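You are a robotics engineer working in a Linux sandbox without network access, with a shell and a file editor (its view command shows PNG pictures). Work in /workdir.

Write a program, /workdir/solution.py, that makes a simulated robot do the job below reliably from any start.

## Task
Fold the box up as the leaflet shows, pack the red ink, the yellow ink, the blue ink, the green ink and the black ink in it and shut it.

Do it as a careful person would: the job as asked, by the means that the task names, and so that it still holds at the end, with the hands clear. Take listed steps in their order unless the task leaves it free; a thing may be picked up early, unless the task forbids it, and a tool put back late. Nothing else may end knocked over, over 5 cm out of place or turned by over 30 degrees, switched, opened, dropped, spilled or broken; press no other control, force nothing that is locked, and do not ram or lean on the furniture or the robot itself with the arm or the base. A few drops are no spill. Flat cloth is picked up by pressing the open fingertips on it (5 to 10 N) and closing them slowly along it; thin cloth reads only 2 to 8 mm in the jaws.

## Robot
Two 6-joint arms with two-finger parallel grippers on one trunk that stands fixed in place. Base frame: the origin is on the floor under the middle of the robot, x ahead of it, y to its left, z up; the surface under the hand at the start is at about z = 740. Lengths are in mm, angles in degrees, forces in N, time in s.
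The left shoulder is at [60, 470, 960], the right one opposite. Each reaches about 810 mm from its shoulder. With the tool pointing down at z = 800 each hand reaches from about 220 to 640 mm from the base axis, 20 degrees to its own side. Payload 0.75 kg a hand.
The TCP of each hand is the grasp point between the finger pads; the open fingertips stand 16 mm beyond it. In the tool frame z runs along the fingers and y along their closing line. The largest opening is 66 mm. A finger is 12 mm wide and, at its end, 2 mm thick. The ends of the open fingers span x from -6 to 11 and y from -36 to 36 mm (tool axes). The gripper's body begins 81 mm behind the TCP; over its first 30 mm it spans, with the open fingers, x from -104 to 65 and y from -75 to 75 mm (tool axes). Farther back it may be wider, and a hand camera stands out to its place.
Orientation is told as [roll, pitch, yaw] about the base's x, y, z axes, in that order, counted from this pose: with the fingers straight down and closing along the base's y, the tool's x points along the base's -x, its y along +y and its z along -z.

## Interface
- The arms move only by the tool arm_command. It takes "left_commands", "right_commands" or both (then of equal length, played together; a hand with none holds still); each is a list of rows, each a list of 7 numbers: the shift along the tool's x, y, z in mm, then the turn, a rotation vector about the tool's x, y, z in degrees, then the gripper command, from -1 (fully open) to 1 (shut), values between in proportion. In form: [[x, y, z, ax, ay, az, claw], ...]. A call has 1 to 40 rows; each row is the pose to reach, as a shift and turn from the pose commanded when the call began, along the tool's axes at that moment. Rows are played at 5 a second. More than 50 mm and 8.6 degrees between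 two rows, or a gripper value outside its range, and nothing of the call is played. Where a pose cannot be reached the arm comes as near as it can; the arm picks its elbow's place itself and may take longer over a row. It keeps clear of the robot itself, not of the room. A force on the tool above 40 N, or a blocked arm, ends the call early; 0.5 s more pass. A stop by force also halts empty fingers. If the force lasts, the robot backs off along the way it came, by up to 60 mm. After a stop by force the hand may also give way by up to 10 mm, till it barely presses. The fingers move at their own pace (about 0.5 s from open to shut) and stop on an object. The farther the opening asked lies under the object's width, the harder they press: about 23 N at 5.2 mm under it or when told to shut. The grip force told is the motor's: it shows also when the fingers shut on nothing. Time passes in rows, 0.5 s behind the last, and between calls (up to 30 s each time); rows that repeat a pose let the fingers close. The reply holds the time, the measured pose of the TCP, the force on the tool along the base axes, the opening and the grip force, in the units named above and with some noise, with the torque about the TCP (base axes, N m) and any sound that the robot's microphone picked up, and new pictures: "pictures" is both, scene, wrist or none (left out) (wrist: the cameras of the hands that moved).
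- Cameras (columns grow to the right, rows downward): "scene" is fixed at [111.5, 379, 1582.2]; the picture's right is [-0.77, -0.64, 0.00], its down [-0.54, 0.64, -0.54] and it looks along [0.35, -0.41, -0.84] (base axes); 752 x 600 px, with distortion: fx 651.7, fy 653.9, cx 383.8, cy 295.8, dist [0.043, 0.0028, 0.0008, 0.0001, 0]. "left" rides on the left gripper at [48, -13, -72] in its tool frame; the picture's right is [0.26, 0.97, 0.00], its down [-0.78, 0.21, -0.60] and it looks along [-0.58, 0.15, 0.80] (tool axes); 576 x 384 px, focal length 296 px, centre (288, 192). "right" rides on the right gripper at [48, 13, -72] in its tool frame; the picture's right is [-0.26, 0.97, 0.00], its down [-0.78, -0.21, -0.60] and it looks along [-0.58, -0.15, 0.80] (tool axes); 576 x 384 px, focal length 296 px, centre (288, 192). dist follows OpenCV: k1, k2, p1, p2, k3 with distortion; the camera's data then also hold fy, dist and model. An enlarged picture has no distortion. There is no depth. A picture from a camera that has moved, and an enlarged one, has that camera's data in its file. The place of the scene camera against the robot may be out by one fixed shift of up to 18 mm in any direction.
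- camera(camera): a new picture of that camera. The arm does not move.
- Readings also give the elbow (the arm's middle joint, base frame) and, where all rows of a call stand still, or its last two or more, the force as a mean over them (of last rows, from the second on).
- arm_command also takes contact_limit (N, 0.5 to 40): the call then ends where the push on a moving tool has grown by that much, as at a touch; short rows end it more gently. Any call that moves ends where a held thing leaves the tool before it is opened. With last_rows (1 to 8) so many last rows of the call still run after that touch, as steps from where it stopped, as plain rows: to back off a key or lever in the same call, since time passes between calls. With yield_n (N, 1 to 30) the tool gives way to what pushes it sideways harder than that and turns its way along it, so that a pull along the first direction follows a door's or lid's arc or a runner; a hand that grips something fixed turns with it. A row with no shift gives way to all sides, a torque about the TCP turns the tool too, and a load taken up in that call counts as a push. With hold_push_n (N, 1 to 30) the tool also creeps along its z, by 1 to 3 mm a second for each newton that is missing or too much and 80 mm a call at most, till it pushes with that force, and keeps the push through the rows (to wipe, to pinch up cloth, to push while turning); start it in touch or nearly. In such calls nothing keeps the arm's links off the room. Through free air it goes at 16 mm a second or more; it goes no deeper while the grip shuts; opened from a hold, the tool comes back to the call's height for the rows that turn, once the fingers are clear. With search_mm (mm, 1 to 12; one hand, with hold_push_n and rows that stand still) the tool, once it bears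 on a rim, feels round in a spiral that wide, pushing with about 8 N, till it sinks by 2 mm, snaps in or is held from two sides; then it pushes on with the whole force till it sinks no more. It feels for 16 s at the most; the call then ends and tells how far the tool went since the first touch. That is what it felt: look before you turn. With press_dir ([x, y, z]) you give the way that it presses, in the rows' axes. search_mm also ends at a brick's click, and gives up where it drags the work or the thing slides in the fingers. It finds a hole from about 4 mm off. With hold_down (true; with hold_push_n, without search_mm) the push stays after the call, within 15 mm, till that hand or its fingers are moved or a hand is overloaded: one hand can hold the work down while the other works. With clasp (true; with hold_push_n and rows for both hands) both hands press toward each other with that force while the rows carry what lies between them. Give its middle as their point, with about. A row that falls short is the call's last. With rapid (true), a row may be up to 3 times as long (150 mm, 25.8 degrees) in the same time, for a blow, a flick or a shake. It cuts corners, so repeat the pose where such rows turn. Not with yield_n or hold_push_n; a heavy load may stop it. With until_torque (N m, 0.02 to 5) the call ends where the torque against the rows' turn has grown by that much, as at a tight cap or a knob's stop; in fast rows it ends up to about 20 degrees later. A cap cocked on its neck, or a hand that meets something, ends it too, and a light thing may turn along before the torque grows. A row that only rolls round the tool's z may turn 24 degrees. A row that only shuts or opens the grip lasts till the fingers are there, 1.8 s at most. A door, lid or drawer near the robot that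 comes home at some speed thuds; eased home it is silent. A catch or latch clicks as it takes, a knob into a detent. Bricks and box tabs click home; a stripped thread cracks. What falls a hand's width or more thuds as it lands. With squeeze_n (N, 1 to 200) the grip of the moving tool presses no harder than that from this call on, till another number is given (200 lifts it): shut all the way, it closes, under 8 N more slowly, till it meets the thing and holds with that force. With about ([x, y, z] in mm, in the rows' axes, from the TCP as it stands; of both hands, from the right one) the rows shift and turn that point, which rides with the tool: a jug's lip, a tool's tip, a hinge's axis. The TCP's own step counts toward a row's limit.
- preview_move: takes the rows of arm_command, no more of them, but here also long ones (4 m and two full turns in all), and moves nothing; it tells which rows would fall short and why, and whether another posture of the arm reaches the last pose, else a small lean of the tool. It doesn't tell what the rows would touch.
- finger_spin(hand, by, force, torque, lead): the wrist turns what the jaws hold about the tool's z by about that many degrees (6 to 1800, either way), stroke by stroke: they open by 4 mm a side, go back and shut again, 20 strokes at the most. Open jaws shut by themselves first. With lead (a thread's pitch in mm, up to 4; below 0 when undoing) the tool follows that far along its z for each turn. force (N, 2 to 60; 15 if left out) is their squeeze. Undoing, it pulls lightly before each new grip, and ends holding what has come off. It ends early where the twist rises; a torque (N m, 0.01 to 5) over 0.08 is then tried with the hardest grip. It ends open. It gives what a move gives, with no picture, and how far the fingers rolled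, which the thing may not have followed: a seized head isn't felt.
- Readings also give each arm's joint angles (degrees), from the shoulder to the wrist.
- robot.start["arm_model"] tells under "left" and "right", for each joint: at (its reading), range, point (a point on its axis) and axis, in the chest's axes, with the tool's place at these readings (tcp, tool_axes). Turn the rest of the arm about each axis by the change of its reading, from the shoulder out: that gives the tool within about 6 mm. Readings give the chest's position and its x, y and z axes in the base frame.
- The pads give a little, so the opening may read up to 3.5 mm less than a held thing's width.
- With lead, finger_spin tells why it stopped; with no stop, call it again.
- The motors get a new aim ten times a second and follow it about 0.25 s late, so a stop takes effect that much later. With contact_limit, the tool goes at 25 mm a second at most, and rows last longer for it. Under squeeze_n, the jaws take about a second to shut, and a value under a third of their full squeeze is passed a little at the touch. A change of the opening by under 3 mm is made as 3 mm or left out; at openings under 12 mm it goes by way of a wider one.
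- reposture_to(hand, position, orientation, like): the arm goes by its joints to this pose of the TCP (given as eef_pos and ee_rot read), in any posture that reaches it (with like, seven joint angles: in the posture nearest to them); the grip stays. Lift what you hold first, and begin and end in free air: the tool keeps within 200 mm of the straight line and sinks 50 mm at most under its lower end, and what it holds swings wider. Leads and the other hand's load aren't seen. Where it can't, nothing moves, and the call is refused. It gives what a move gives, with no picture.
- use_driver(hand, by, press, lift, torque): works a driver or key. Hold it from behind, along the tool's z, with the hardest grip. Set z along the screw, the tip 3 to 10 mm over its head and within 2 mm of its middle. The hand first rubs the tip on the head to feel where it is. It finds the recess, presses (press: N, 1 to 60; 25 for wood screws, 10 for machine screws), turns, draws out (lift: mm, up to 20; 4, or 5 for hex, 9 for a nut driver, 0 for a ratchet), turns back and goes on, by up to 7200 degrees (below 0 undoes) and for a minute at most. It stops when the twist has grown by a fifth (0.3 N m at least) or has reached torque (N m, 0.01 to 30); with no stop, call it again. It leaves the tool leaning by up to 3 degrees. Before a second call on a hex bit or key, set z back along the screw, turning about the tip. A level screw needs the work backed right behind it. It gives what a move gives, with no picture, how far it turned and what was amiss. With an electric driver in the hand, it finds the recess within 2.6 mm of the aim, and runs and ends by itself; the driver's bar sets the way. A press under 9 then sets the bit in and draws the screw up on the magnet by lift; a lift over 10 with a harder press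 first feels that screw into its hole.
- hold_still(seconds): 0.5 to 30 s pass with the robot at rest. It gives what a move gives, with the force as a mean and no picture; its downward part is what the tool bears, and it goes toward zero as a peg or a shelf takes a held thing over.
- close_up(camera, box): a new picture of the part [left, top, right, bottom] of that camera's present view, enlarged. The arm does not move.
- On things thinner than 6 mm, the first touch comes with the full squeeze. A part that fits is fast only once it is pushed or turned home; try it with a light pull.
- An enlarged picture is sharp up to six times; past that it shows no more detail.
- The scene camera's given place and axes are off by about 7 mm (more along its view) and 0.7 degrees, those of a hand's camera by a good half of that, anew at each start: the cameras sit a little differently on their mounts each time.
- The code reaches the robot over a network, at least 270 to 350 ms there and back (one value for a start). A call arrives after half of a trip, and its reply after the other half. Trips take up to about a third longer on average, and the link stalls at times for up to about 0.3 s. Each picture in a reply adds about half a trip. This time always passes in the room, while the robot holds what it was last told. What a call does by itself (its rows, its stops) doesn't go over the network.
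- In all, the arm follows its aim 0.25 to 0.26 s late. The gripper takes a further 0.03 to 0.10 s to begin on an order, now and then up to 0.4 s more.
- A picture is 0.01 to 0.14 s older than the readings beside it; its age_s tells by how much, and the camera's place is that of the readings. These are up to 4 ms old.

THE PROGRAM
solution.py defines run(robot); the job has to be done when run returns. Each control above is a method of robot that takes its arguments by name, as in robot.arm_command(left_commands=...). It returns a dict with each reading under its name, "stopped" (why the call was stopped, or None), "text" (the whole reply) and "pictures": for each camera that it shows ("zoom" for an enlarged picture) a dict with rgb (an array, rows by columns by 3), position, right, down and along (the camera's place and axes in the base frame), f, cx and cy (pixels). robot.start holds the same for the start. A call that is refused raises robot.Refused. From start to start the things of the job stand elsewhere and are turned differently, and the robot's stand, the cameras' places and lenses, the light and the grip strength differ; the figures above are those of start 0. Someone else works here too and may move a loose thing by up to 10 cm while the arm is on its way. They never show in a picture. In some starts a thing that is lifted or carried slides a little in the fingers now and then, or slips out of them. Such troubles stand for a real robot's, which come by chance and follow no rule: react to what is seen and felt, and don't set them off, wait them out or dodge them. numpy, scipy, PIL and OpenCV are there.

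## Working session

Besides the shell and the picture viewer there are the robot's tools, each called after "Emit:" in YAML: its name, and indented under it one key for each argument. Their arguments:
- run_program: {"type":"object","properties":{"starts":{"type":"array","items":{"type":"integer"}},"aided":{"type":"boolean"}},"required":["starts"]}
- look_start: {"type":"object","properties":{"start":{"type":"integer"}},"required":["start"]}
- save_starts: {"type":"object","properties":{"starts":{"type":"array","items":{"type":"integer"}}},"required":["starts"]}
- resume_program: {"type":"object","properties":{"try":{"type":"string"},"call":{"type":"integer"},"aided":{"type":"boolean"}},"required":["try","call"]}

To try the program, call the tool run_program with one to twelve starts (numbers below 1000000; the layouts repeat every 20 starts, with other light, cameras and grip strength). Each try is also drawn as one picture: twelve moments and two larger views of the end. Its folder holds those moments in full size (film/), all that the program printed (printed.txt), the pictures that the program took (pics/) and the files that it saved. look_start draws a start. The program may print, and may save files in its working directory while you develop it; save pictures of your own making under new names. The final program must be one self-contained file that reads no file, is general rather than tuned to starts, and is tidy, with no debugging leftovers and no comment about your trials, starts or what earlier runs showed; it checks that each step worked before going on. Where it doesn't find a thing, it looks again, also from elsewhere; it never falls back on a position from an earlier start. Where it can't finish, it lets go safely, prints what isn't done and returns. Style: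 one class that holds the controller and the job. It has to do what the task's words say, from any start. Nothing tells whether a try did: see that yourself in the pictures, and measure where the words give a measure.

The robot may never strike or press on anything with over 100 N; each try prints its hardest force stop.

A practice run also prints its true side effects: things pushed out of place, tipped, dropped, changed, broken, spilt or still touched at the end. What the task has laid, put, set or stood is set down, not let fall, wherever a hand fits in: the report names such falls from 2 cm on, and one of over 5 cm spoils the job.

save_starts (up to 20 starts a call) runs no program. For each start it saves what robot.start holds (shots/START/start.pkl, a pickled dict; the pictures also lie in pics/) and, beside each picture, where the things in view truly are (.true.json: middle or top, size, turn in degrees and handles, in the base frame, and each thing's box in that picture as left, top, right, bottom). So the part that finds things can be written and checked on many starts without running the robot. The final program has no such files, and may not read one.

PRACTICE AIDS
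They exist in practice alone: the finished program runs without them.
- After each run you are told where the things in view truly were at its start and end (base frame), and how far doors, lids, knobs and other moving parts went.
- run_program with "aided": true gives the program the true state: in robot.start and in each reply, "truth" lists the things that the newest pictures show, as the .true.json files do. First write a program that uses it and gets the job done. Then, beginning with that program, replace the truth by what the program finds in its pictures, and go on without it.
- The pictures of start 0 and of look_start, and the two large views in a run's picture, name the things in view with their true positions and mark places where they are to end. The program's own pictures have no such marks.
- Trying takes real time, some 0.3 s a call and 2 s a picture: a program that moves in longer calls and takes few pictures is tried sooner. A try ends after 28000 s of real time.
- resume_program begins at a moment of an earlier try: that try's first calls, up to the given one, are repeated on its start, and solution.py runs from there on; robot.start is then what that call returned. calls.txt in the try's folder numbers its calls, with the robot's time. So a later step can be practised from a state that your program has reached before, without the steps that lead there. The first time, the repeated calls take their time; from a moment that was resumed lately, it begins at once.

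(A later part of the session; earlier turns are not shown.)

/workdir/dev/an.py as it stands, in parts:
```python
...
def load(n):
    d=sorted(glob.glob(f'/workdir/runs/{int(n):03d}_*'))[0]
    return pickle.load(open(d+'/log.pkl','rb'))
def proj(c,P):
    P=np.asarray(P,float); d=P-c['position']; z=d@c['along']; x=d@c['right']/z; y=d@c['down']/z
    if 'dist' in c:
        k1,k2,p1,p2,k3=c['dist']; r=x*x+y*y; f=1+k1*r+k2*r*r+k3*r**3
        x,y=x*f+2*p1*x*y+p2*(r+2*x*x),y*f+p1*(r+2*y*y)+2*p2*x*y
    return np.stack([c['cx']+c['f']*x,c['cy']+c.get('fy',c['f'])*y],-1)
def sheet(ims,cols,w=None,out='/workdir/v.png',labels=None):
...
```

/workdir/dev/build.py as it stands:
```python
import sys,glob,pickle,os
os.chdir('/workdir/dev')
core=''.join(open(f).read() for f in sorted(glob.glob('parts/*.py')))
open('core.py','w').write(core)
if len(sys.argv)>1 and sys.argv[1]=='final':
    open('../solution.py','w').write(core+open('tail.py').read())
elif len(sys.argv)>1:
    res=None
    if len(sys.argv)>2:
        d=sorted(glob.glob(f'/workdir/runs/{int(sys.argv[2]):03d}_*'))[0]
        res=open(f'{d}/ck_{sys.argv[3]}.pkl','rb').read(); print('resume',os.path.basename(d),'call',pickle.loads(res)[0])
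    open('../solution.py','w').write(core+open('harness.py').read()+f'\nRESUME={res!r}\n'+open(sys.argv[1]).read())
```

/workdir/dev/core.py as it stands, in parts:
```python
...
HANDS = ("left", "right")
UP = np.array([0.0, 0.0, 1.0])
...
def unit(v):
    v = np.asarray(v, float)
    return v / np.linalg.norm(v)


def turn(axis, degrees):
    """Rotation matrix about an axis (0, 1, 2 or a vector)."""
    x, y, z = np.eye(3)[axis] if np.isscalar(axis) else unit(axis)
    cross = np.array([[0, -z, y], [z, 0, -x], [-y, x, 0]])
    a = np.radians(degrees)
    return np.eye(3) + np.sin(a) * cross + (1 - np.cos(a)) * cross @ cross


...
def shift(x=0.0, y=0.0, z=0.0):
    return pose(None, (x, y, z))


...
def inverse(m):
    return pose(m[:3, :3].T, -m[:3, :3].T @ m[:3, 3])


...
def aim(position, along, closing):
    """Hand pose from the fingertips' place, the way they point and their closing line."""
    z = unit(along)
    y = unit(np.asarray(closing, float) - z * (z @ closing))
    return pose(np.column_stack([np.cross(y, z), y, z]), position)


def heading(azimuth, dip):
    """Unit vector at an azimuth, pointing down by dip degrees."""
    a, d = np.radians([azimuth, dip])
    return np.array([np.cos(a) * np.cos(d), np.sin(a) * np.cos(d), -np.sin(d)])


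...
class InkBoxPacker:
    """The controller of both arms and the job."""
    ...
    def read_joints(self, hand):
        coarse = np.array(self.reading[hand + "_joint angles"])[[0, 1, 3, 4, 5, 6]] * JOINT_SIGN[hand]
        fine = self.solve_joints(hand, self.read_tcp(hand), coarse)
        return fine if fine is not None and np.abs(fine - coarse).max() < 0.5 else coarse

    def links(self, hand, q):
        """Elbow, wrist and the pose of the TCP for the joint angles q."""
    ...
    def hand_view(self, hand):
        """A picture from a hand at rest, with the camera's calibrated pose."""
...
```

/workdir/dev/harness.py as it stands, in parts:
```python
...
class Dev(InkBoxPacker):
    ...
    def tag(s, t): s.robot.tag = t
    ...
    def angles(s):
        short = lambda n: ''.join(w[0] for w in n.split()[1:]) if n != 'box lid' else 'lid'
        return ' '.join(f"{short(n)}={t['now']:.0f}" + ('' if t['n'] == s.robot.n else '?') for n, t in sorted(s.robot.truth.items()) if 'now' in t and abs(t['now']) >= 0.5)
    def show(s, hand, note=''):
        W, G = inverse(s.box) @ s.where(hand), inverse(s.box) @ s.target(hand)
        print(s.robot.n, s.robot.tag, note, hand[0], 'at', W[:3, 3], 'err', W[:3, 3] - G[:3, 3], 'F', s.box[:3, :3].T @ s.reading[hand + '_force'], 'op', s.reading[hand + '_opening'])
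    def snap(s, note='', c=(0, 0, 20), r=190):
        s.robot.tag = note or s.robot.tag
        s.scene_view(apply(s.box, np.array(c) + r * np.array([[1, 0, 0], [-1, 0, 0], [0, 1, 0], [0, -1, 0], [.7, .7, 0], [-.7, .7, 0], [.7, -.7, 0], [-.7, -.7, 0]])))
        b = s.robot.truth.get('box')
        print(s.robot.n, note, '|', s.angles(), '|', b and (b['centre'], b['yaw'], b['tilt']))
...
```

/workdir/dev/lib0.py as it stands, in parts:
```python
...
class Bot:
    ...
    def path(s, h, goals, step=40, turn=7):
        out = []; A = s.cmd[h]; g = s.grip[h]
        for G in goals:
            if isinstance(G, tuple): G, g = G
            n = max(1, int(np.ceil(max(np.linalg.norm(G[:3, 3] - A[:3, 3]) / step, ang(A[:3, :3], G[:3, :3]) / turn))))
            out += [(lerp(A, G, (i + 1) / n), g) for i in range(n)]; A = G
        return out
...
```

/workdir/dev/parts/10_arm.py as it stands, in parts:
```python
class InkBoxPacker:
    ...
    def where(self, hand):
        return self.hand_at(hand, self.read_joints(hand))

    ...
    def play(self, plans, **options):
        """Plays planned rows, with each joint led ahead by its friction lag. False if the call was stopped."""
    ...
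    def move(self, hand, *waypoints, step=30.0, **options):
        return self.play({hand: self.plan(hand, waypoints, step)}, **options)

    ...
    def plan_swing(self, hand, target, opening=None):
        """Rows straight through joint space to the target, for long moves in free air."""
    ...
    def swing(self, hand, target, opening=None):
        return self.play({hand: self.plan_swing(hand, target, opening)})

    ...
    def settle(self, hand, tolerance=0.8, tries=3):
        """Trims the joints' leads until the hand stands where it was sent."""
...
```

```bash
cd /workdir; cat > pr <<'EOF'
#!/bin/bash
d=$(ls -d /workdir/runs/$(printf %03d $1)_* | head -1); grep -v '^\.\.\.\.' $d/printed.txt | grep -v '^$' | cut -c1-${2:-260}
EOF
chmod +x pr; ./pr 5
```

```text
left 0 q 1.00 259 [ 0.6 -4.9  2.5] [ 0.4  2.6 -1.7] rms 0.25 dt 0.2
left 0 q 0.99 247 [-4.4 -0.5  1. ] [ 1.1 -0.1 -0. ] rms 0.44 dt 0.1
left 0 q 0.99 301 [ 1.3 -3.2 -0.4] [-0.5 -0.  -0.1] rms 0.49 dt 0.2
left 1 q 0.99 204 [ 0.8 -2.5 -0.3] [-0.1  0.2  0.2] rms 0.48 dt 0.2
left 0 q 0.99 133 [-0.9  0.2  1.5] [-0.2  0.3  0.2] rms 0.45 dt 0.2
left 0 q 0.95 153 [ 0.1 -1.5  0.3] [-0.4 -0.   0.1] rms 0.45 dt 0.2
0.3741132413902721 [ 0.   0.3 -0.3  0.4  0.9 -3.3 -0.1 -0.4 -0.4 -0.2  0.4  0.2  0.   0.   0.   0.   0.   0.   0.   0.   0.   0.   0.   0.   0.2 -0.6  1.4 -0.2]
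[ 2.7  0.4 15.8]
right 0 q 0.98 220 [-2.3  3.4 -6.3] [-0.5  3.  -2.4] rms 0.37 dt 0.3
right 0 q 0.97 180 [-6.5  3.7 -1.4] [-0.1 -0.8 -0.1] rms 0.47 dt 0.2
right 0 q 0.99 185 [-1.7  2.9 -1. ] [ 0.3  0.3 -0. ] rms 0.47 dt 0.2
right 0 q 0.99 160 [ 2.6  1.9 -1.3] [-0.2 -0.5 -0.2] rms 0.48 dt 0.2
right 0 q 0.99 164 [-2.9 -1.1 -1. ] [-0.2  0.4  0.2] rms 0.48 dt 0.3
right 0 q 0.93 150 [ 2.1  1.  -1.4] [ 0.3 -0.2 -0.2] rms 0.49 dt 0.3
0.39327008272917646 [ 0.4  0.3 -0.2  0.4  0.9 -3.2 -0.1 -0.4 -0.4 -0.2  0.4  0.2 -0.1 -0.1 -0.   0.9 -0.7 -4.6 -0.1  0.  -0.4  0.2  0.1 -0.   0.   0.7  0.8 -0. ]
[ 2.8  0.1 15.8]
[ 359.1 -138.4  740. ] -171.61786856675994
CK cal 39 t 101.8
CK end 39 t 101.8
```

```bash
cd /workdir; sed -i "/print('\\\\n' \* 3/d" dev/harness.py; tail -3 dev/harness.py; ls runs/005*/film; python3 -c "
from PIL import Image
import glob
f=sorted(glob.glob('runs/005*/film/*.png'))
im=Image.open('runs/005_start11/film.png'); print(im.size)
"
```

```text
    except Exception: print(traceback.format_exc()[-1500:])
    finally:
        pickle.dump(spy.log, open('log.pkl', 'wb')); job.ck('end')
00_0s.png
01_7s.png
02_18s.png
03_27s.png
04_36s.png
05_45s.png
06_61s.png
07_67s.png
08_77s.png
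09_85s.png
10_102s.png
11_102s.png
(1280, 1000)
```

View /workdir/runs/005_start11/film.png

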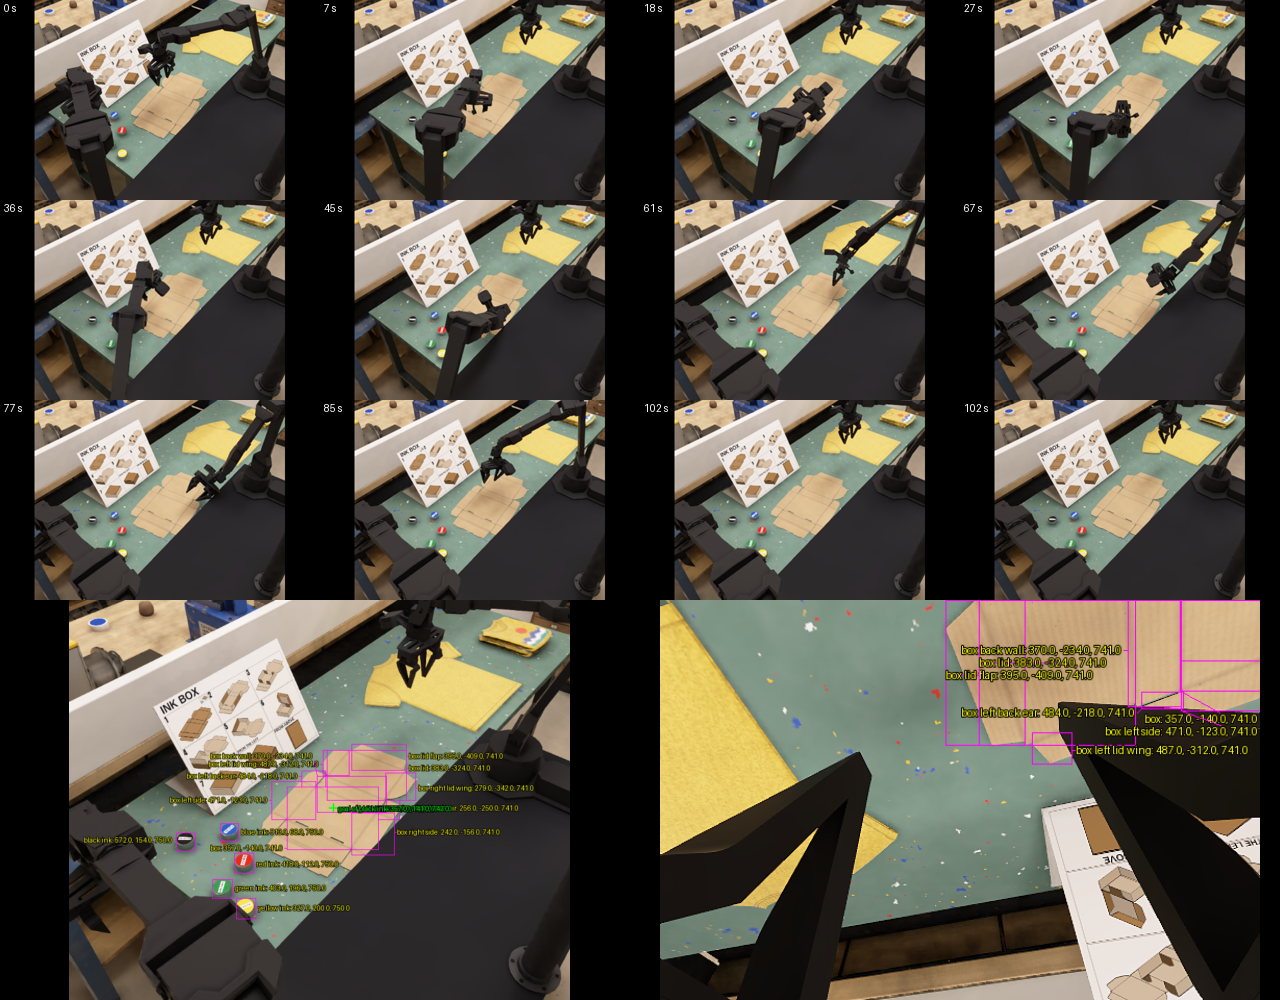

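```bash
cd /workdir; cat > /tmp/a.py <<'EOF'
import sys; sys.path.insert(0,'/workdir/dev')
from an import *
ims=[]; res=[]
for s in range(20):
    d=pickle.load(open(f'shots/{s}/start.pkl','rb')); c=d['pictures']['scene']
    k=0.36
    Y,X=np.meshgrid(np.arange(400,-700,-1/k),np.arange(850,100,-1/k))
    uv=proj(c,np.stack([X,Y,0*X+740],-1)).astype(np.float32)
    im=cv2.remap(cv2.GaussianBlur(c['rgb'],(0,0),.7),uv[...,0],uv[...,1],cv2.INTER_LINEAR)
    for x in range(200,801,100): cv2.line(im,(0,int((850-x)*k)),(im.shape[1] if x in(200,600) else 12,int((850-x)*k)),(255,255,255),1)
    for y in (300,0,-300,-600): cv2.line(im,(int((400-y)*k),0),(int((400-y)*k),im.shape[0] if y==0 else 12),(255,255,255),1)
    ims.append(im)
    # platform edge: apparent x at z=740
    xs=np.arange(60,300,.5); out=[]
    for y in range(-330,300,15):
        uv=proj(c,np.stack([xs,0*xs+y,0*xs+740],-1)); ok=(uv[:,0]>0)&(uv[:,0]<751)&(uv[:,1]>0)&(uv[:,1]<599)
        if ok.sum()<400: continue
        v=c['rgb'][uv[ok,1].astype(int),uv[ok,0].astype(int)].max(1).astype(float); i=np.argmax(v>70)
        if i>10: out.append(xs[ok][i])
    if out: res.append((c['position'][0],c['position'][2],np.median(out)))
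r=np.array(res); sl=(r[:,2]-r[:,0])/(r[:,1]-740)
A=np.column_stack([np.ones(len(r)),sl]); x=np.linalg.lstsq(A,r[:,2],rcond=None)[0]; print(len(r),'edge x',x[0],'z',740+x[1],'res',np.round(A@x-r[:,2]))
sheet(ims,4,labels=list(range(20)))
EOF
python3 /tmp/a.py
```

```text
20 edge x 179.2650830397565 z 829.7701659075951 res [ -6.   7.  -4.  -3.  -3.   5. -25. -10.  -2.  15.   4.   4. -11.   1.   3.  -1.  10.  12.  11.  -6.]
```

View /workdir/v.png

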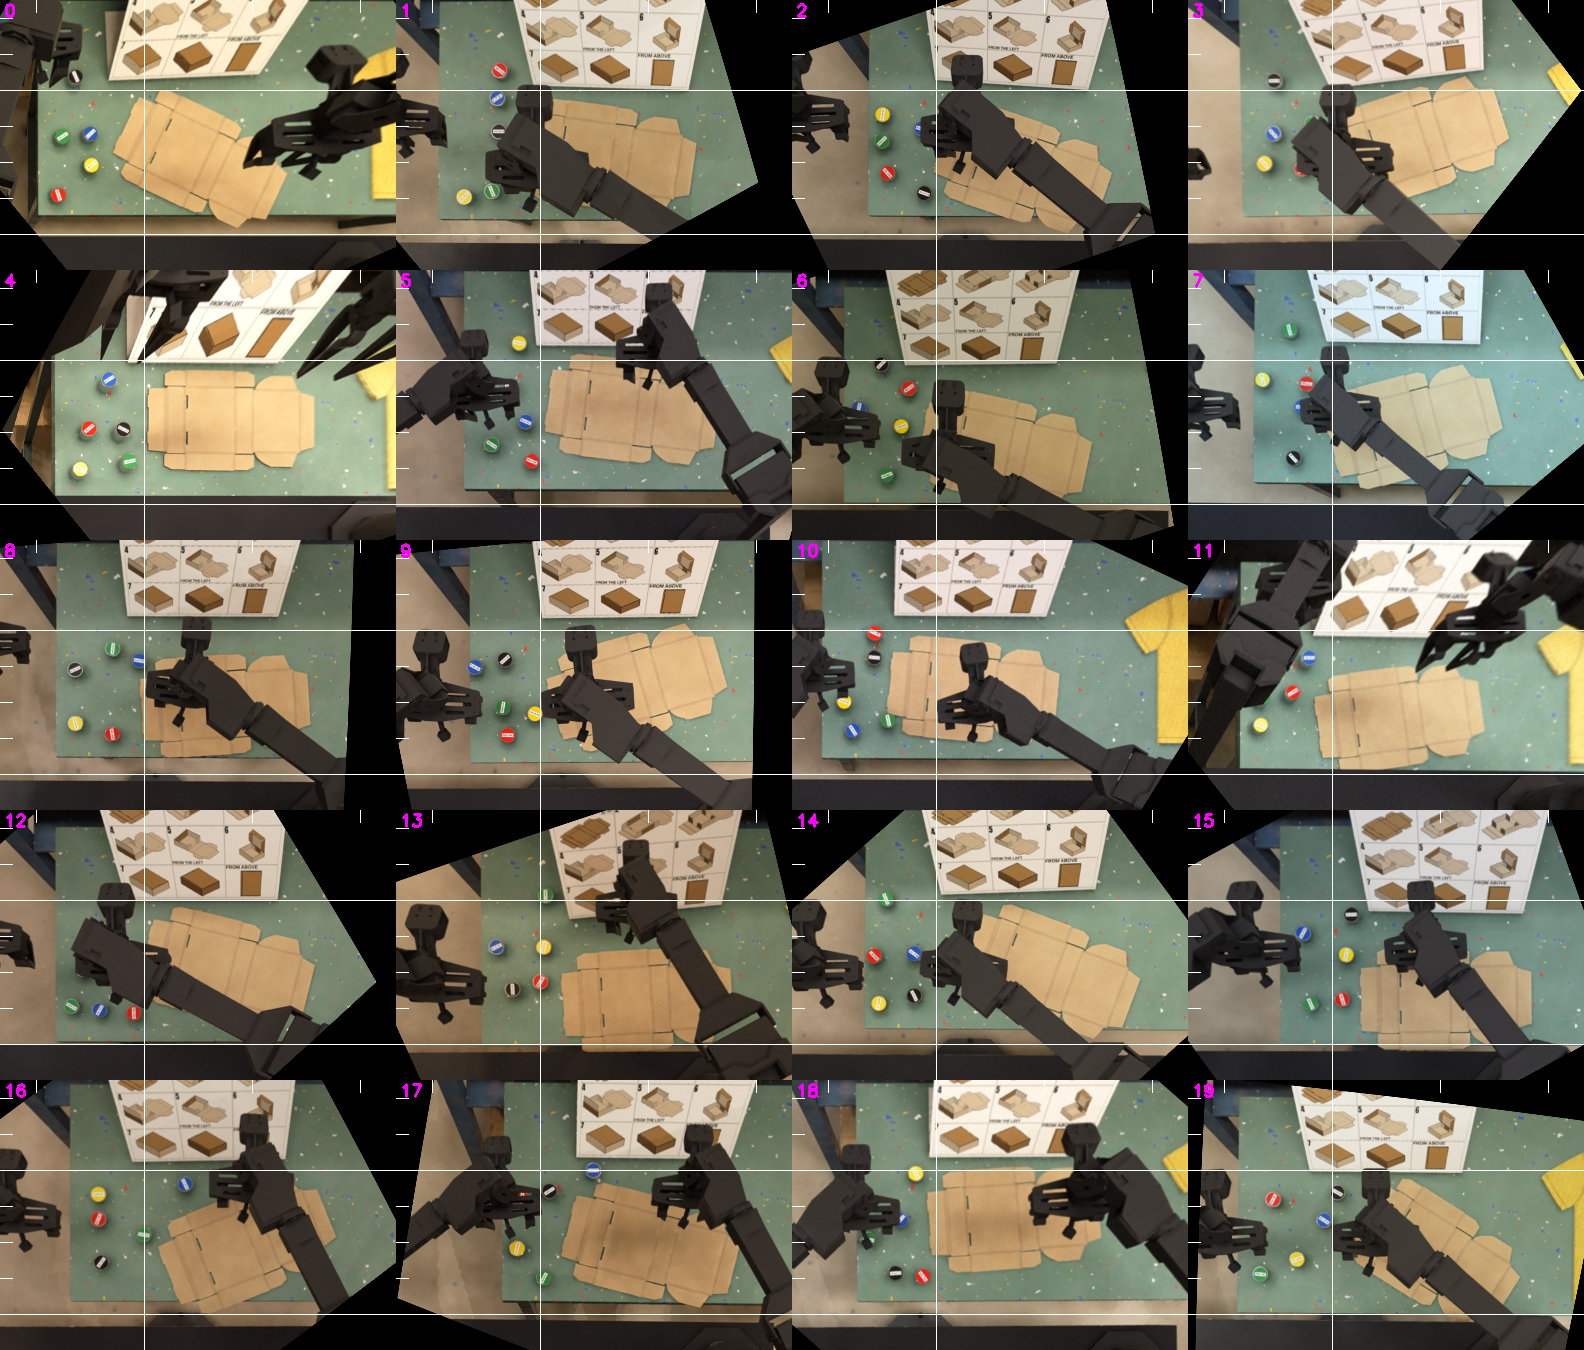

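```bash
cd /workdir/dev; cat > xl.py <<'EOF'
def ph(s, tip, z, y, finger=0, opening=66):
    M = aim(tip, z, y); return s.box @ M @ shift(y=-finger * opening / 2)
def scoop(t, phi, psi, flip=1):
    t = unit(t); n = np.cos(np.radians(phi)) * t + np.sin(np.radians(phi)) * UP
    z = turn(n, psi) @ (np.sin(np.radians(phi)) * t - np.cos(np.radians(phi)) * UP)
    return z, n * flip
EOF
cat xl.py - > x2.py <<'EOF'
def experiment(s):
    s.tag('hold')
    H = lambda z: ph(s, [30, -45, z], heading(100, 55), [1, 0, 0])
    if H(0)[2, 0] < 0: H = lambda z: ph(s, [30, -45, z], heading(100, 55), [-1, 0, 0])
    s.swing('left', H(60), 0); s.move('left', H(15)); s.settle('left'); s.show('left')
    for z in (8, 4, 0, -4): s.move('left', H(z), step=4); s.show('left', z)
    z, y = scoop([1, 0, 0], 20, -35); print(z, y)
    f = -1
    if aim([0,0,0], z, y)[2, 0] > 0: y = -y; f = 1
    P = lambda x, zz: ph(s, [x, 20, zz], z, y, f)
    s.tag('lift'); s.swing('right', P(-150, 80)); s.move('right', P(-150, 12)); s.settle('right')
    def sh(n):
        W = inverse(s.box) @ s.where('right') @ shift(y=f * 33); print(s.robot.n, n, W[:3, 3], s.box[:3, :3].T @ s.reading['right_force'])
    sh('above')
    for zz in (6, 3, 0): s.move('right', P(-150, zz), step=4); sh(zz)
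    for x in (-143, -138, -133, -128): s.move('right', P(x, 0), step=4); sh(x)
    s.hand_view('right'); s.snap('pushed')
    for a in (10, 25, 45, 70, 90):
        r = 38; s.move('right', P(-91.5 - r * np.cos(np.radians(a)), 3 + r * np.sin(np.radians(a))), step=4); sh(a)
        if a in (25, 45, 90): s.hand_view('right'); print(s.angles())
    s.snap('90')
    s.move('right', P(-150, 40), P(-150, 120)); s.snap('released')
    s.robot.hold_still(seconds=5); s.snap('later')
EOF
python3 build.py x2.py 5 cal
```

```text
resume 005_start11 call 39
```

Emit:
resume_program:
  try: "005_start11"
  call: 39
  aided: true

```text
start 11: the program ran to its end; ended at 157 s after 40 calls; force stops 0; side effects: inkbox is still touched; picture: runs/006_start11/film.png
truly, at the start (base frame, mm): box middle [357.0, -140.0, 741.0], turned -172.0 degrees; red ink middle [418.0, 112.0, 750.0], turned 122.0 degrees; box inside top [357.0, -141.0, 743.0], turned -172.0 degrees; yellow ink middle [327.0, 200.0, 750.0], turned 66.0 degrees; blue ink middle [513.0, 68.0, 750.0], turned 91.0 degrees; green ink middle [403.0, 196.0, 750.0], turned -58.0 degrees; box front wall middle [343.0, -45.0, 741.0], turned to -0.0 degrees (shut 90.0, open 0.0); box wall top middle [339.0, -18.0, 741.0], turned to -0.0 degrees (shut 90.0, open 0.0); box inner wall middle [335.0, 9.0, 741.0], turned to 0.0 degrees (shut 90.0, open 0.0); box right front ear middle [229.0, -59.0, 741.0], turned to -0.0 degrees (shut 90.0, open 0.0); box right side middle [242.0, -156.0, 741.0], turned to 0.0 degrees (shut 90.0, open 0.0); box left front ear middle [457.0, -27.0, 741.0], turned to -0.0 degrees (shut 90.0, open 0.0); box left side middle [471.0, -123.0, 741.0], turned to 0.0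 degrees (shut 90.0, open 0.0); box back wall middle [370.0, -234.0, 741.0], turned to -0.0 degrees (shut 90.0, open 0.0); box right back ear middle [256.0, -250.0, 741.0], turned to 0.0 degrees (shut 90.0, open 0.0); box left back ear middle [484.0, -218.0, 741.0], turned to 0.0 degrees (shut 90.0, open 0.0)
truly, at the end (base frame, mm): box middle [350.0, -151.0, 741.0], turned -175.0 degrees; red ink middle [418.0, 112.0, 750.0], turned 122.0 degrees; yellow ink middle [327.0, 200.0, 750.0], turned 66.0 degrees; blue ink middle [513.0, 68.0, 750.0], turned 91.0 degrees; green ink middle [403.0, 196.0, 750.0], turned -58.0 degrees; black ink middle [572.0, 154.0, 750.0], turned 37.0 degrees; box front wall middle [340.0, -55.0, 742.0], turned to 0.0 degrees (shut 90.0, open 0.0); box wall top middle [338.0, -28.0, 742.0], turned to -0.0 degrees (shut 90.0, open 0.0); box right front ear middle [225.0, -65.0, 742.0], turned to 0.0 degrees (shut 90.0, open 0.0); box inner wall middle [335.0, -1.0, 742.0], turned to -0.0 degrees (shut 90.0, open 0.0); box right side middle [234.0, -162.0, 742.0], turned to 0.0 degrees (shut 90.0, open 0.0); box left side middle [464.0, -140.0, 746.0], turned to 9.6 degrees (shut 90.0, open 0.0); box left front ear middle [455.0, -43.0, 746.0], turned to 0.0 degrees (shut 90.0, open 0.0); box back wall middle [359.0, -246.0, 741.0], turned to 0.0 degrees (shut 90.0, open 0.0); box left back ear middle [473.0, -234.0, 746.0], turned to 0.1 degrees (shut 90.0, open 0.0); box right back ear middle [244.0, -256.0, 742.0], turned to 0.0 degrees (shut 90.0, open 0.0)
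truly, parts that move: box front wall turns from 90 (shut) to 0 (open) degrees: -0 at the start, -0 to -0 on the way, 0 at the end; box wall top turns from 90 (shut) to 0 (open) degrees: -0 at the start, -0 to -0 on the way, -0 at the end; box inner wall turns from 90 (shut) to 0 (open) degrees: 0 at the start, 0 to 0 on the way, -0 at the end; box right front ear turns from 90 (shut) to 0 (open) degrees: -0 at the start, -0 to -0 on the way, 0 at the end; box right side turns from 90 (shut) to 0 (open) degrees: 0 at the start, 0 to 0 on the way, 0 at the end; box left front ear turns from 90 (shut) to 0 (open) degrees: -0 at the start, -0 to -0 on the way, 0 at the end; box left side turns from 90 (shut) to 0 (open) degrees: 0 at the start, 0 to 27.9 on the way, 9.6 at the end; box back wall turns from 90 (shut) to 0 (open) degrees: -0 at the start, -0 to -0 on the way, 0 at the end
44 hold  l at [ 28.1 -47.3   9.2] err [-1.9 -2.3 -5.8] F [ 0.2 -1.2 -6.5] op 0.0
45 hold 8 l at [ 27.6 -41.8  13.8] err [-2.4  3.2  5.8] F [ 2.4 -8.7  4. ] op 0.0
46 hold 4 l at [ 28.3 -41.8   6. ] err [-1.7  3.2  2. ] F [ 2.6 -5.5  6.3] op 0.0
47 hold 0 l at [ 27.9 -40.4   5.4] err [-2.1  4.6  5.4] F [ 2.9 -7.3 10.4] op 0.0
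48 hold -4 l at [ 27.4 -37.8   6. ] err [-2.6  7.2 10. ] F [  5.  -13.1  13.5] op 0.0
[ 0.3 -0.6 -0.8] [0.9 0.  0.3]
53 above [-148.6   20.6    8. ] [-12.6  -4.7  -5.8]
54 6 [-150.3   20.5    8.4] [4.4 1.3 2. ]
55 3 [-149.8   20.9    5.8] [9.6 2.7 6.3]
56 0 [-150.9   20.9    5.6] [18.9  7.7 15.8]
57 -143 [-149.    20.8    5.8] [-17.2  -1.9   1. ]
58 -138 [-144.1   20.7    5.8] [-16.4   1.    1. ]
59 -133 [-140.5   21.3    6. ] [-20.5  -1.1  -1.5]
60 -128 [-137.8   23.     5.9] [-22.6  -1.5  -2.4]
63 pushed |  | ([356.0, -147.0, 741.0], -172.0, 0)
64 10 [-133.4   26.9    6.4] [-13.9   0.6  -6.1]
65 25 [-130.9   29.    14.2] [-19.6  -0.1  -7.5]
ls=10
68 45 [-124.9   30.3   27.6] [-20.4   1.6  -4.5]
ls=28
71 70 [-99.   18.6  32.3] [-11.8  -2.9  -4.9]
72 90 [-86.   18.9  35.3] [-11.9  -2.6  -5. ]
ls=10
75 90 | ls=10 | ([349.0, -151.0, 741.0], -175.0, 0)
77 released | ls=10 | ([349.0, -151.0, 741.0], -175.0, 0)
79 later | ls=10 | ([350.0, -151.0, 741.0], -175.0, 0)
CK end 79 t 150.4
```

```bash
cd /workdir; python3 dev/an.py 6 zoom,right 4 450 2:
```

```text
(no output)
```

View /workdir/v.png

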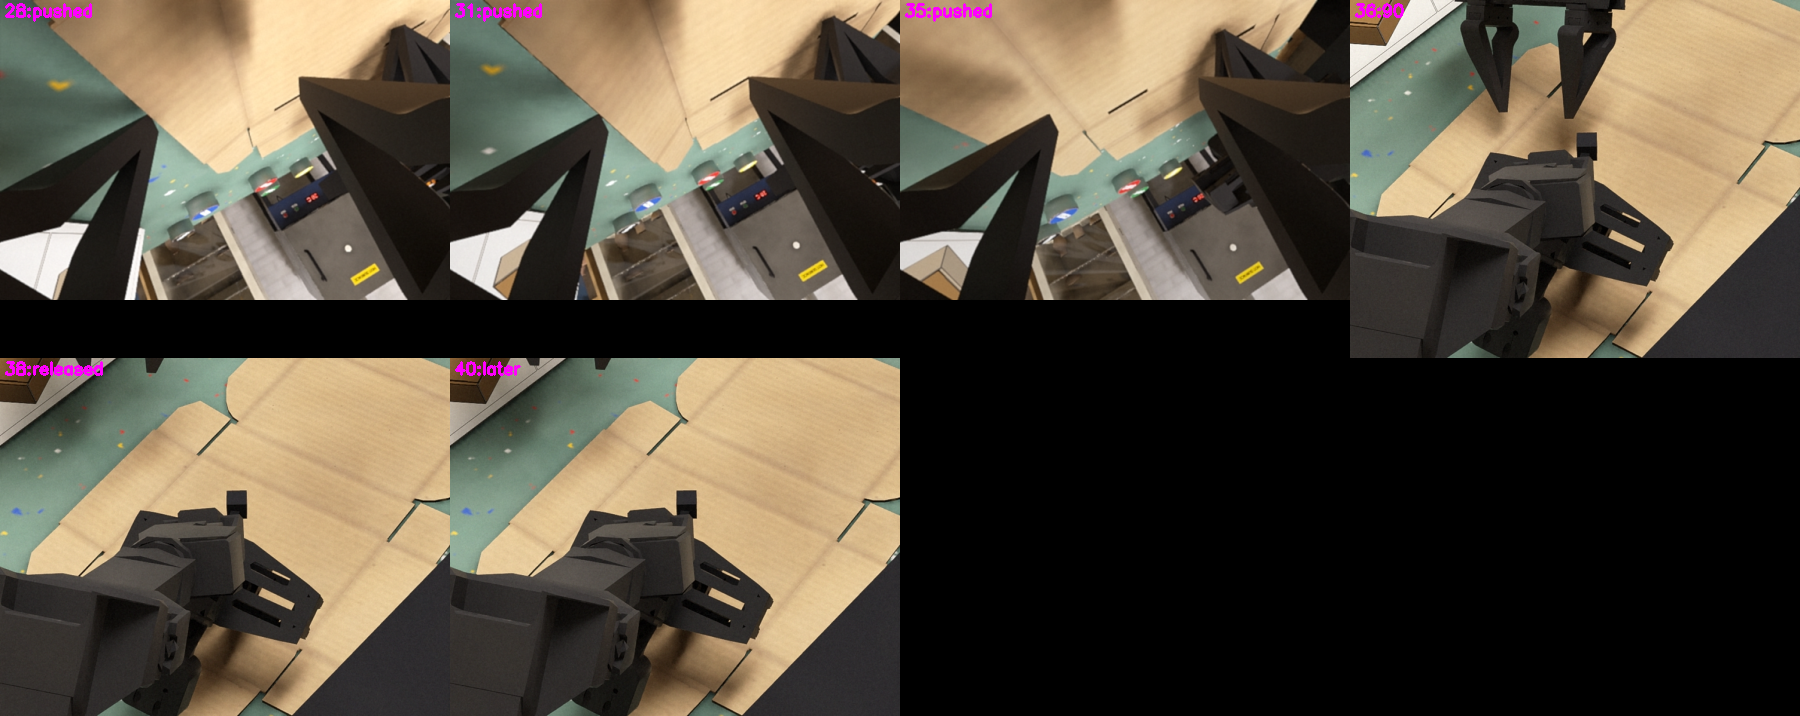

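```bash
cd /workdir; cat > /tmp/a.py <<'EOF'
import sys; sys.path.insert(0,'/workdir/dev')
from an import *
import core as C, types
np.set_printoptions(precision=2)
L=load(5)+load(6)
j=C.InkBoxPacker(types.SimpleNamespace(start=pickle.load(open('shots/11/start.pkl','rb'))))
for h in C.HANDS:
    E,Tq=[],[]
    for e in L:
        if e['call'] not in('hold_still','arm_command') : continue
        j.reading=e; q=j.read_joints(h); el,w,M=j.links(h,q)
        r1=C.turn(2,q[0]); r3=r1@C.turn(1,q[1]+q[2]); r4=r3@C.turn(2,q[3])
        ax=np.array([C.UP,r1[:,1],r1[:,1],r3[:,2],r4[:,1],M[:3,2]]); ps=np.array([j.shoulder[h]]*2+[el,w,w,w])
        F=np.array(e.get(h+'_mean force',e[h+'_force'])); tq=np.array(e[h+'_torque'])
        Tq.append(np.cross(ax,M[:3,3]-ps)@F/1000+ax@tq); E.append(e['goal'][h]+e['lead'][h]-q)
    E,Tq=np.array(E),np.array(Tq)
    for k in range(6):
        A=np.column_stack([-np.radians(E[:,k]),np.ones(len(E))]); x=np.linalg.lstsq(A,Tq[:,k],rcond=None)[0]
        print(h,k,'kp',x,'res %.2f'%np.std(A@x-Tq[:,k]),'sd %.2f'%np.std(Tq[:,k]))
for e in load(5):
    if e['call']=='hold_still':
        h='left' if e['n']<20 else 'right'; j.reading=e; print(h,'lead',e['lead'][h],'miss',j.read_joints(h)-e['goal'][h])
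EOF
python3 /tmp/a.py
```

```text
left 0 kp [151.27  -0.58] res 0.56 sd 0.88
left 1 kp [156.32  -1.62] res 1.75 sd 3.41
left 2 kp [225.14  -0.2 ] res 1.03 sd 1.82
left 3 kp [-0.39 -0.07] res 0.12 sd 0.12
left 4 kp [25.64 -0.17] res 1.09 sd 1.10
left 5 kp [0.26 0.  ] res 0.04 sd 0.05
right 0 kp [154.45   0.38] res 1.53 sd 1.92
right 1 kp [17.84 -0.26] res 1.31 sd 1.33
right 2 kp [238.46  -1.25] res 1.22 sd 2.39
right 3 kp [14.98 -0.08] res 0.24 sd 0.26
right 4 kp [156.99  -0.92] res 1.57 sd 1.85
right 5 kp [ 0.41 -0.  ] res 0.05 sd 0.05
left lead [-0.27  1.1  -0.8   0.16 -0.25  0.3 ] miss [-0.24  0.6  -0.24  0.93  0.04 -0.32]
left lead [ 0.27  1.1   0.8  -0.4  -0.25  0.3 ] miss [ 0.12  0.67  0.28  0.44 -0.17 -0.29]
left lead [-0.27  1.1  -0.8   0.4   0.25 -0.3 ] miss [-0.18  0.7  -0.25  1.28  0.2  -0.64]
left lead [ 0.27 -1.1   0.8   0.4  -0.25  0.3 ] miss [ 0.11  0.68  0.62  3.29  0.6  -2.74]
left lead [ 0.27  1.1  -0.8  -0.4   0.25 -0.3 ] miss [ 0.13  0.95 -0.71  0.4   0.03 -0.23]
left lead [-0.27 -1.1   0.8   0.4  -0.25 -0.3 ] miss [ 0.04  0.83  0.71  1.43 -0.   -0.74]
right lead [ 0.27 -1.1   0.8  -0.05 -0.25 -0.3 ] miss [-0.13 -1.1   0.97  0.38 -0.47 -0.69]
right lead [-0.27  1.1   0.8   0.4  -0.25 -0.3 ] miss [-0.11  0.28  0.61  0.91  0.16 -0.49]
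right lead [ 0.27  1.02 -0.8  -0.4   0.25  0.3 ] miss [ 0.13  0.28 -0.41 -0.36  0.06  0.47]
right lead [-0.27  1.1   0.8  -0.4  -0.25 -0.3 ] miss [-0.11  0.2   0.49 -0.11 -0.22 -0.47]
right lead [-0.27  1.1  -0.8   0.4   0.25 -0.3 ] miss [-0.18  0.24 -0.41  0.74  0.13 -0.59]
right lead [ 0.27 -1.1   0.8  -0.4  -0.25  0.3 ] miss [ 0.03 -0.54  0.61 -0.38 -0.03  0.15]
```

```bash
cd /workdir/dev; cat xl.py - > x3.py <<'EOF'
def experiment(s):
    global JOINT_LAG
    keep = JOINT_LAG.copy(); JOINT_LAG = np.zeros(6)
    H = lambda x, y, z: ph(s, [x, y, z], heading(100, 55), [-1, 0, 0])
    if H(0,0,0)[2, 0] > 0: H = lambda x, y, z: ph(s, [x, y, z], heading(100, 55), [1, 0, 0])
    z, y = scoop([1, 0, 0], 35, -40); f = -1
    if aim([0,0,0], z, y)[2, 0] > 0: y = -y; f = 1
    P = lambda x, zz, yy=20: ph(s, [x, yy, zz], z, y, f)
    s.play({'left': s.plan_swing('left', H(30, -90, 80), 0), 'right': s.plan_swing('right', P(-140, 80, 80))})
    rng = np.random.default_rng(1); s.tag('free')
    for i in range(14):
        k = (1, .3)[i % 2]
        s.play({h: [(s.goal[h] + rng.normal(size=6) * k * 1.2, s.opening[h])] for h in HANDS})
    s.reading = s.robot.hold_still(seconds=3)
    JOINT_LAG = keep * 0.6
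    s.tag('hold'); s.move('left', H(30, -45, 40))
    for zz in (10, 5, 0, -4): s.move('left', H(30, -45 + (zz - 5) * 0.7 * (zz < 5), zz), step=5); s.show('left', zz)
    def sh(n):
        W = inverse(s.box) @ s.where('right') @ shift(y=f * 33); print(s.robot.n, n, W[:3, 3], s.box[:3, :3].T @ s.reading['right_force'])
    s.tag('lift'); s.move('right', P(-150, 60), P(-150, 12))
    for zz in (2,): s.move('right', P(-150, zz), step=4); sh(zz)
    for x in (-138, -130, -124): s.move('right', P(x, 1), step=4); sh(x)
    s.hand_view('right'); print(s.angles())
    arc = lambda a, r=38: P(-91.5 - r * np.cos(np.radians(a)), 3 + r * np.sin(np.radians(a)))
    s.move('right', *[arc(a, 34) for a in (10, 20, 30, 40)], step=4); sh(40)
    s.hand_view('right'); print(s.angles())
    z, y = scoop([1, 0, 0], 15, -35); y = -f * y
    s.move('right', P(-155, 20), P(-155, 4), P(-125, 4), step=8); sh('under')
    s.hand_view('right'); print(s.angles())
    for top in (60, 90, 110, 130):
        s.move('right', *[arc(a, 32) for a in range(max(20, top - 50), top + 1, 10)], step=8); sh(top)
        s.hand_view('right'); print('  held', s.angles())
        s.move('right', *[arc(a, 32) for a in range(top - 10, top - 51, -10)], step=8)
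        s.hand_view('right'); print('  free', s.angles())
    s.move('right', P(-130, 120)); s.snap('released')
EOF
python3 build.py x3.py 5 cal
```

```text
resume 005_start11 call 39
```

Emit:
resume_program:
  try: "005_start11"
  call: 39
  aided: true

```text
start 11: the program ran to its end; ended at 134 s after 22 calls; force stops 0; side effects: inkbox is still touched; picture: runs/007_start11/film.png
truly, at the start (base frame, mm): box middle [357.0, -140.0, 741.0], turned -172.0 degrees; red ink middle [418.0, 112.0, 750.0], turned 122.0 degrees; box inside top [357.0, -141.0, 743.0], turned -172.0 degrees; yellow ink middle [327.0, 200.0, 750.0], turned 66.0 degrees; blue ink middle [513.0, 68.0, 750.0], turned 91.0 degrees; green ink middle [403.0, 196.0, 750.0], turned -58.0 degrees; box front wall middle [343.0, -45.0, 741.0], turned to -0.0 degrees (shut 90.0, open 0.0); box wall top middle [339.0, -18.0, 741.0], turned to -0.0 degrees (shut 90.0, open 0.0); box inner wall middle [335.0, 9.0, 741.0], turned to 0.0 degrees (shut 90.0, open 0.0); box right front ear middle [229.0, -59.0, 741.0], turned to -0.0 degrees (shut 90.0, open 0.0); box right side middle [242.0, -156.0, 741.0], turned to 0.0 degrees (shut 90.0, open 0.0); box left front ear middle [457.0, -27.0, 741.0], turned to -0.0 degrees (shut 90.0, open 0.0); box left side middle [471.0, -123.0, 741.0], turned to 0.0 degrees (shut 90.0, open 0.0); box back wall middle [370.0, -234.0, 741.0], turned to -0.0 degrees (shut 90.0, open 0.0); box right back ear middle [256.0, -250.0, 741.0], turned to 0.0 degrees (shut 90.0, open 0.0); box left back ear middle [484.0, -218.0, 741.0], turned to 0.0 degrees (shut 90.0, open 0.0)
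truly, at the end (base frame, mm): box middle [357.0, -141.0, 741.0], turned -172.0 degrees; red ink middle [418.0, 112.0, 750.0], turned 122.0 degrees; yellow ink middle [327.0, 200.0, 750.0], turned 66.0 degrees; blue ink middle [513.0, 68.0, 750.0], turned 91.0 degrees; green ink middle [403.0, 196.0, 750.0], turned -58.0 degrees; black ink middle [572.0, 154.0, 750.0], turned 37.0 degrees; box left side middle [472.0, -125.0, 741.0], turned to 0.0 degrees (shut 90.0, open 0.0); box front wall middle [344.0, -47.0, 741.0], turned to 0.0 degrees (shut 90.0, open 0.0); box wall top middle [340.0, -19.0, 742.0], turned to -0.0 degrees (shut 90.0, open 0.0); box left back ear middle [485.0, -219.0, 742.0], turned to 0.0 degrees (shut 90.0, open 0.0); box right front ear middle [229.0, -61.0, 741.0], turned to 0.0 degrees (shut 90.0, open 0.0); box right side middle [243.0, -158.0, 741.0], turned to 0.0 degrees (shut 90.0, open 0.0); box inner wall middle [336.0, 7.0, 742.0], turned to -0.0 degrees (shut 90.0, open 0.0); box left front ear middle [458.0, -29.0, 741.0], turned to 0.0 degrees (shut 90.0, open 0.0); box back wall middle [371.0, -236.0, 741.0], turned to 0.0 degrees (shut 90.0, open 0.0); box left lid wing middle [488.0, -314.0, 742.0], turned to 0.0 degrees (shut 90.0, open 0.0)
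truly, parts that move: box front wall turns from 90 (shut) to 0 (open) degrees: -0 at the start, -0 to -0 on the way, 0 at the end; box wall top turns from 90 (shut) to 0 (open) degrees: -0 at the start, -0 to -0 on the way, -0 at the end; box inner wall turns from 90 (shut) to 0 (open) degrees: 0 at the start, 0 to 0 on the way, -0 at the end; box right front ear turns from 90 (shut) to 0 (open) degrees: -0 at the start, -0 to -0 on the way, 0 at the end; box right side turns from 90 (shut) to 0 (open) degrees: 0 at the start, 0 to 0 on the way, 0 at the end; box left front ear turns from 90 (shut) to 0 (open) degrees: -0 at the start, -0 to -0 on the way, 0 at the end; box left side turns from 90 (shut) to 0 (open) degrees: 0 at the start, 0 to 0 on the way, 0 at the end; box back wall turns from 90 (shut) to 0 (open) degrees: -0 at the start, -0 to -0 on the way, 0 at the end
57 hold 10 l at [ 28.3 -46.7   7.6] err [-1.7 -1.7 -2.4] F [ 2.8 -9.   4.2] op 0.0
58 hold 5 l at [ 28.1 -45.2   6.7] err [-1.9 -0.2  1.7] F [  3.2 -10.4   6.5] op 0.0
59 hold 0 l at [ 27.8 -44.4   6.4] err [-2.2  4.1  6.4] F [-0.9  5.1 12.8] op 0.0
60 hold -4 l at [ 27.9 -44.5   6.4] err [-2.1  6.8 10.4] F [-0.4  8.1 13.4] op 0.0
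Traceback (most recent call last):
  File "solution.py", line 490, in run
    try: experiment(job)
         ~~~~~~~~~~^^^^^
  File "solution.py", line 522, in experiment
    for zz in (2,): s.move('right', P(-150, zz), step=4); sh(zz)
                    ~~~~~~^^^^^^^^^^^^^^^^^^^^^^^^^^^^^^
  File "solution.py", line 246, in move
    return self.play({hand: self.plan(hand, waypoints, step)}, **options)
                            ~~~~~~~~~^^^^^^^^^^^^^^^^^^^^^^^
  File "solution.py", line 217, in plan
    q = self.joints_for(hand, blend(here, point, (i + 1) / count), q)
  File "solution.py", line 196, in joints_for
    raise OutOfReach(f"the {hand} hand cannot reach {np.round(target[:3, 3])}")
<run_path>.OutOfReach: the right hand cannot reach [ 484. -140.  764.]

CK end 61 t 133.5
```

```bash
cd /workdir; python3 dev/an.py 7 zoom,right 4 400 1:
```

```text
Traceback (most recent call last):
  File "/workdir/dev/an.py", line 29, in <module>
    sheet([p['rgb'] for _,_,p in P],int(sys.argv[3]),int(sys.argv[4]),labels=[t for t,_,_ in P])
    ~~~~~^^^^^^^^^^^^^^^^^^^^^^^^^^^^^^^^^^^^^^^^^^^^^^^^^^^^^^^^^^^^^^^^^^^^^^^^^^^^^^^^^^^^^^^
  File "/workdir/dev/an.py", line 16, in sheet
    H=max(i.shape[0] for i in ims); W=max(i.shape[1] for i in ims)
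ValueError: max() iterable argument is empty
```

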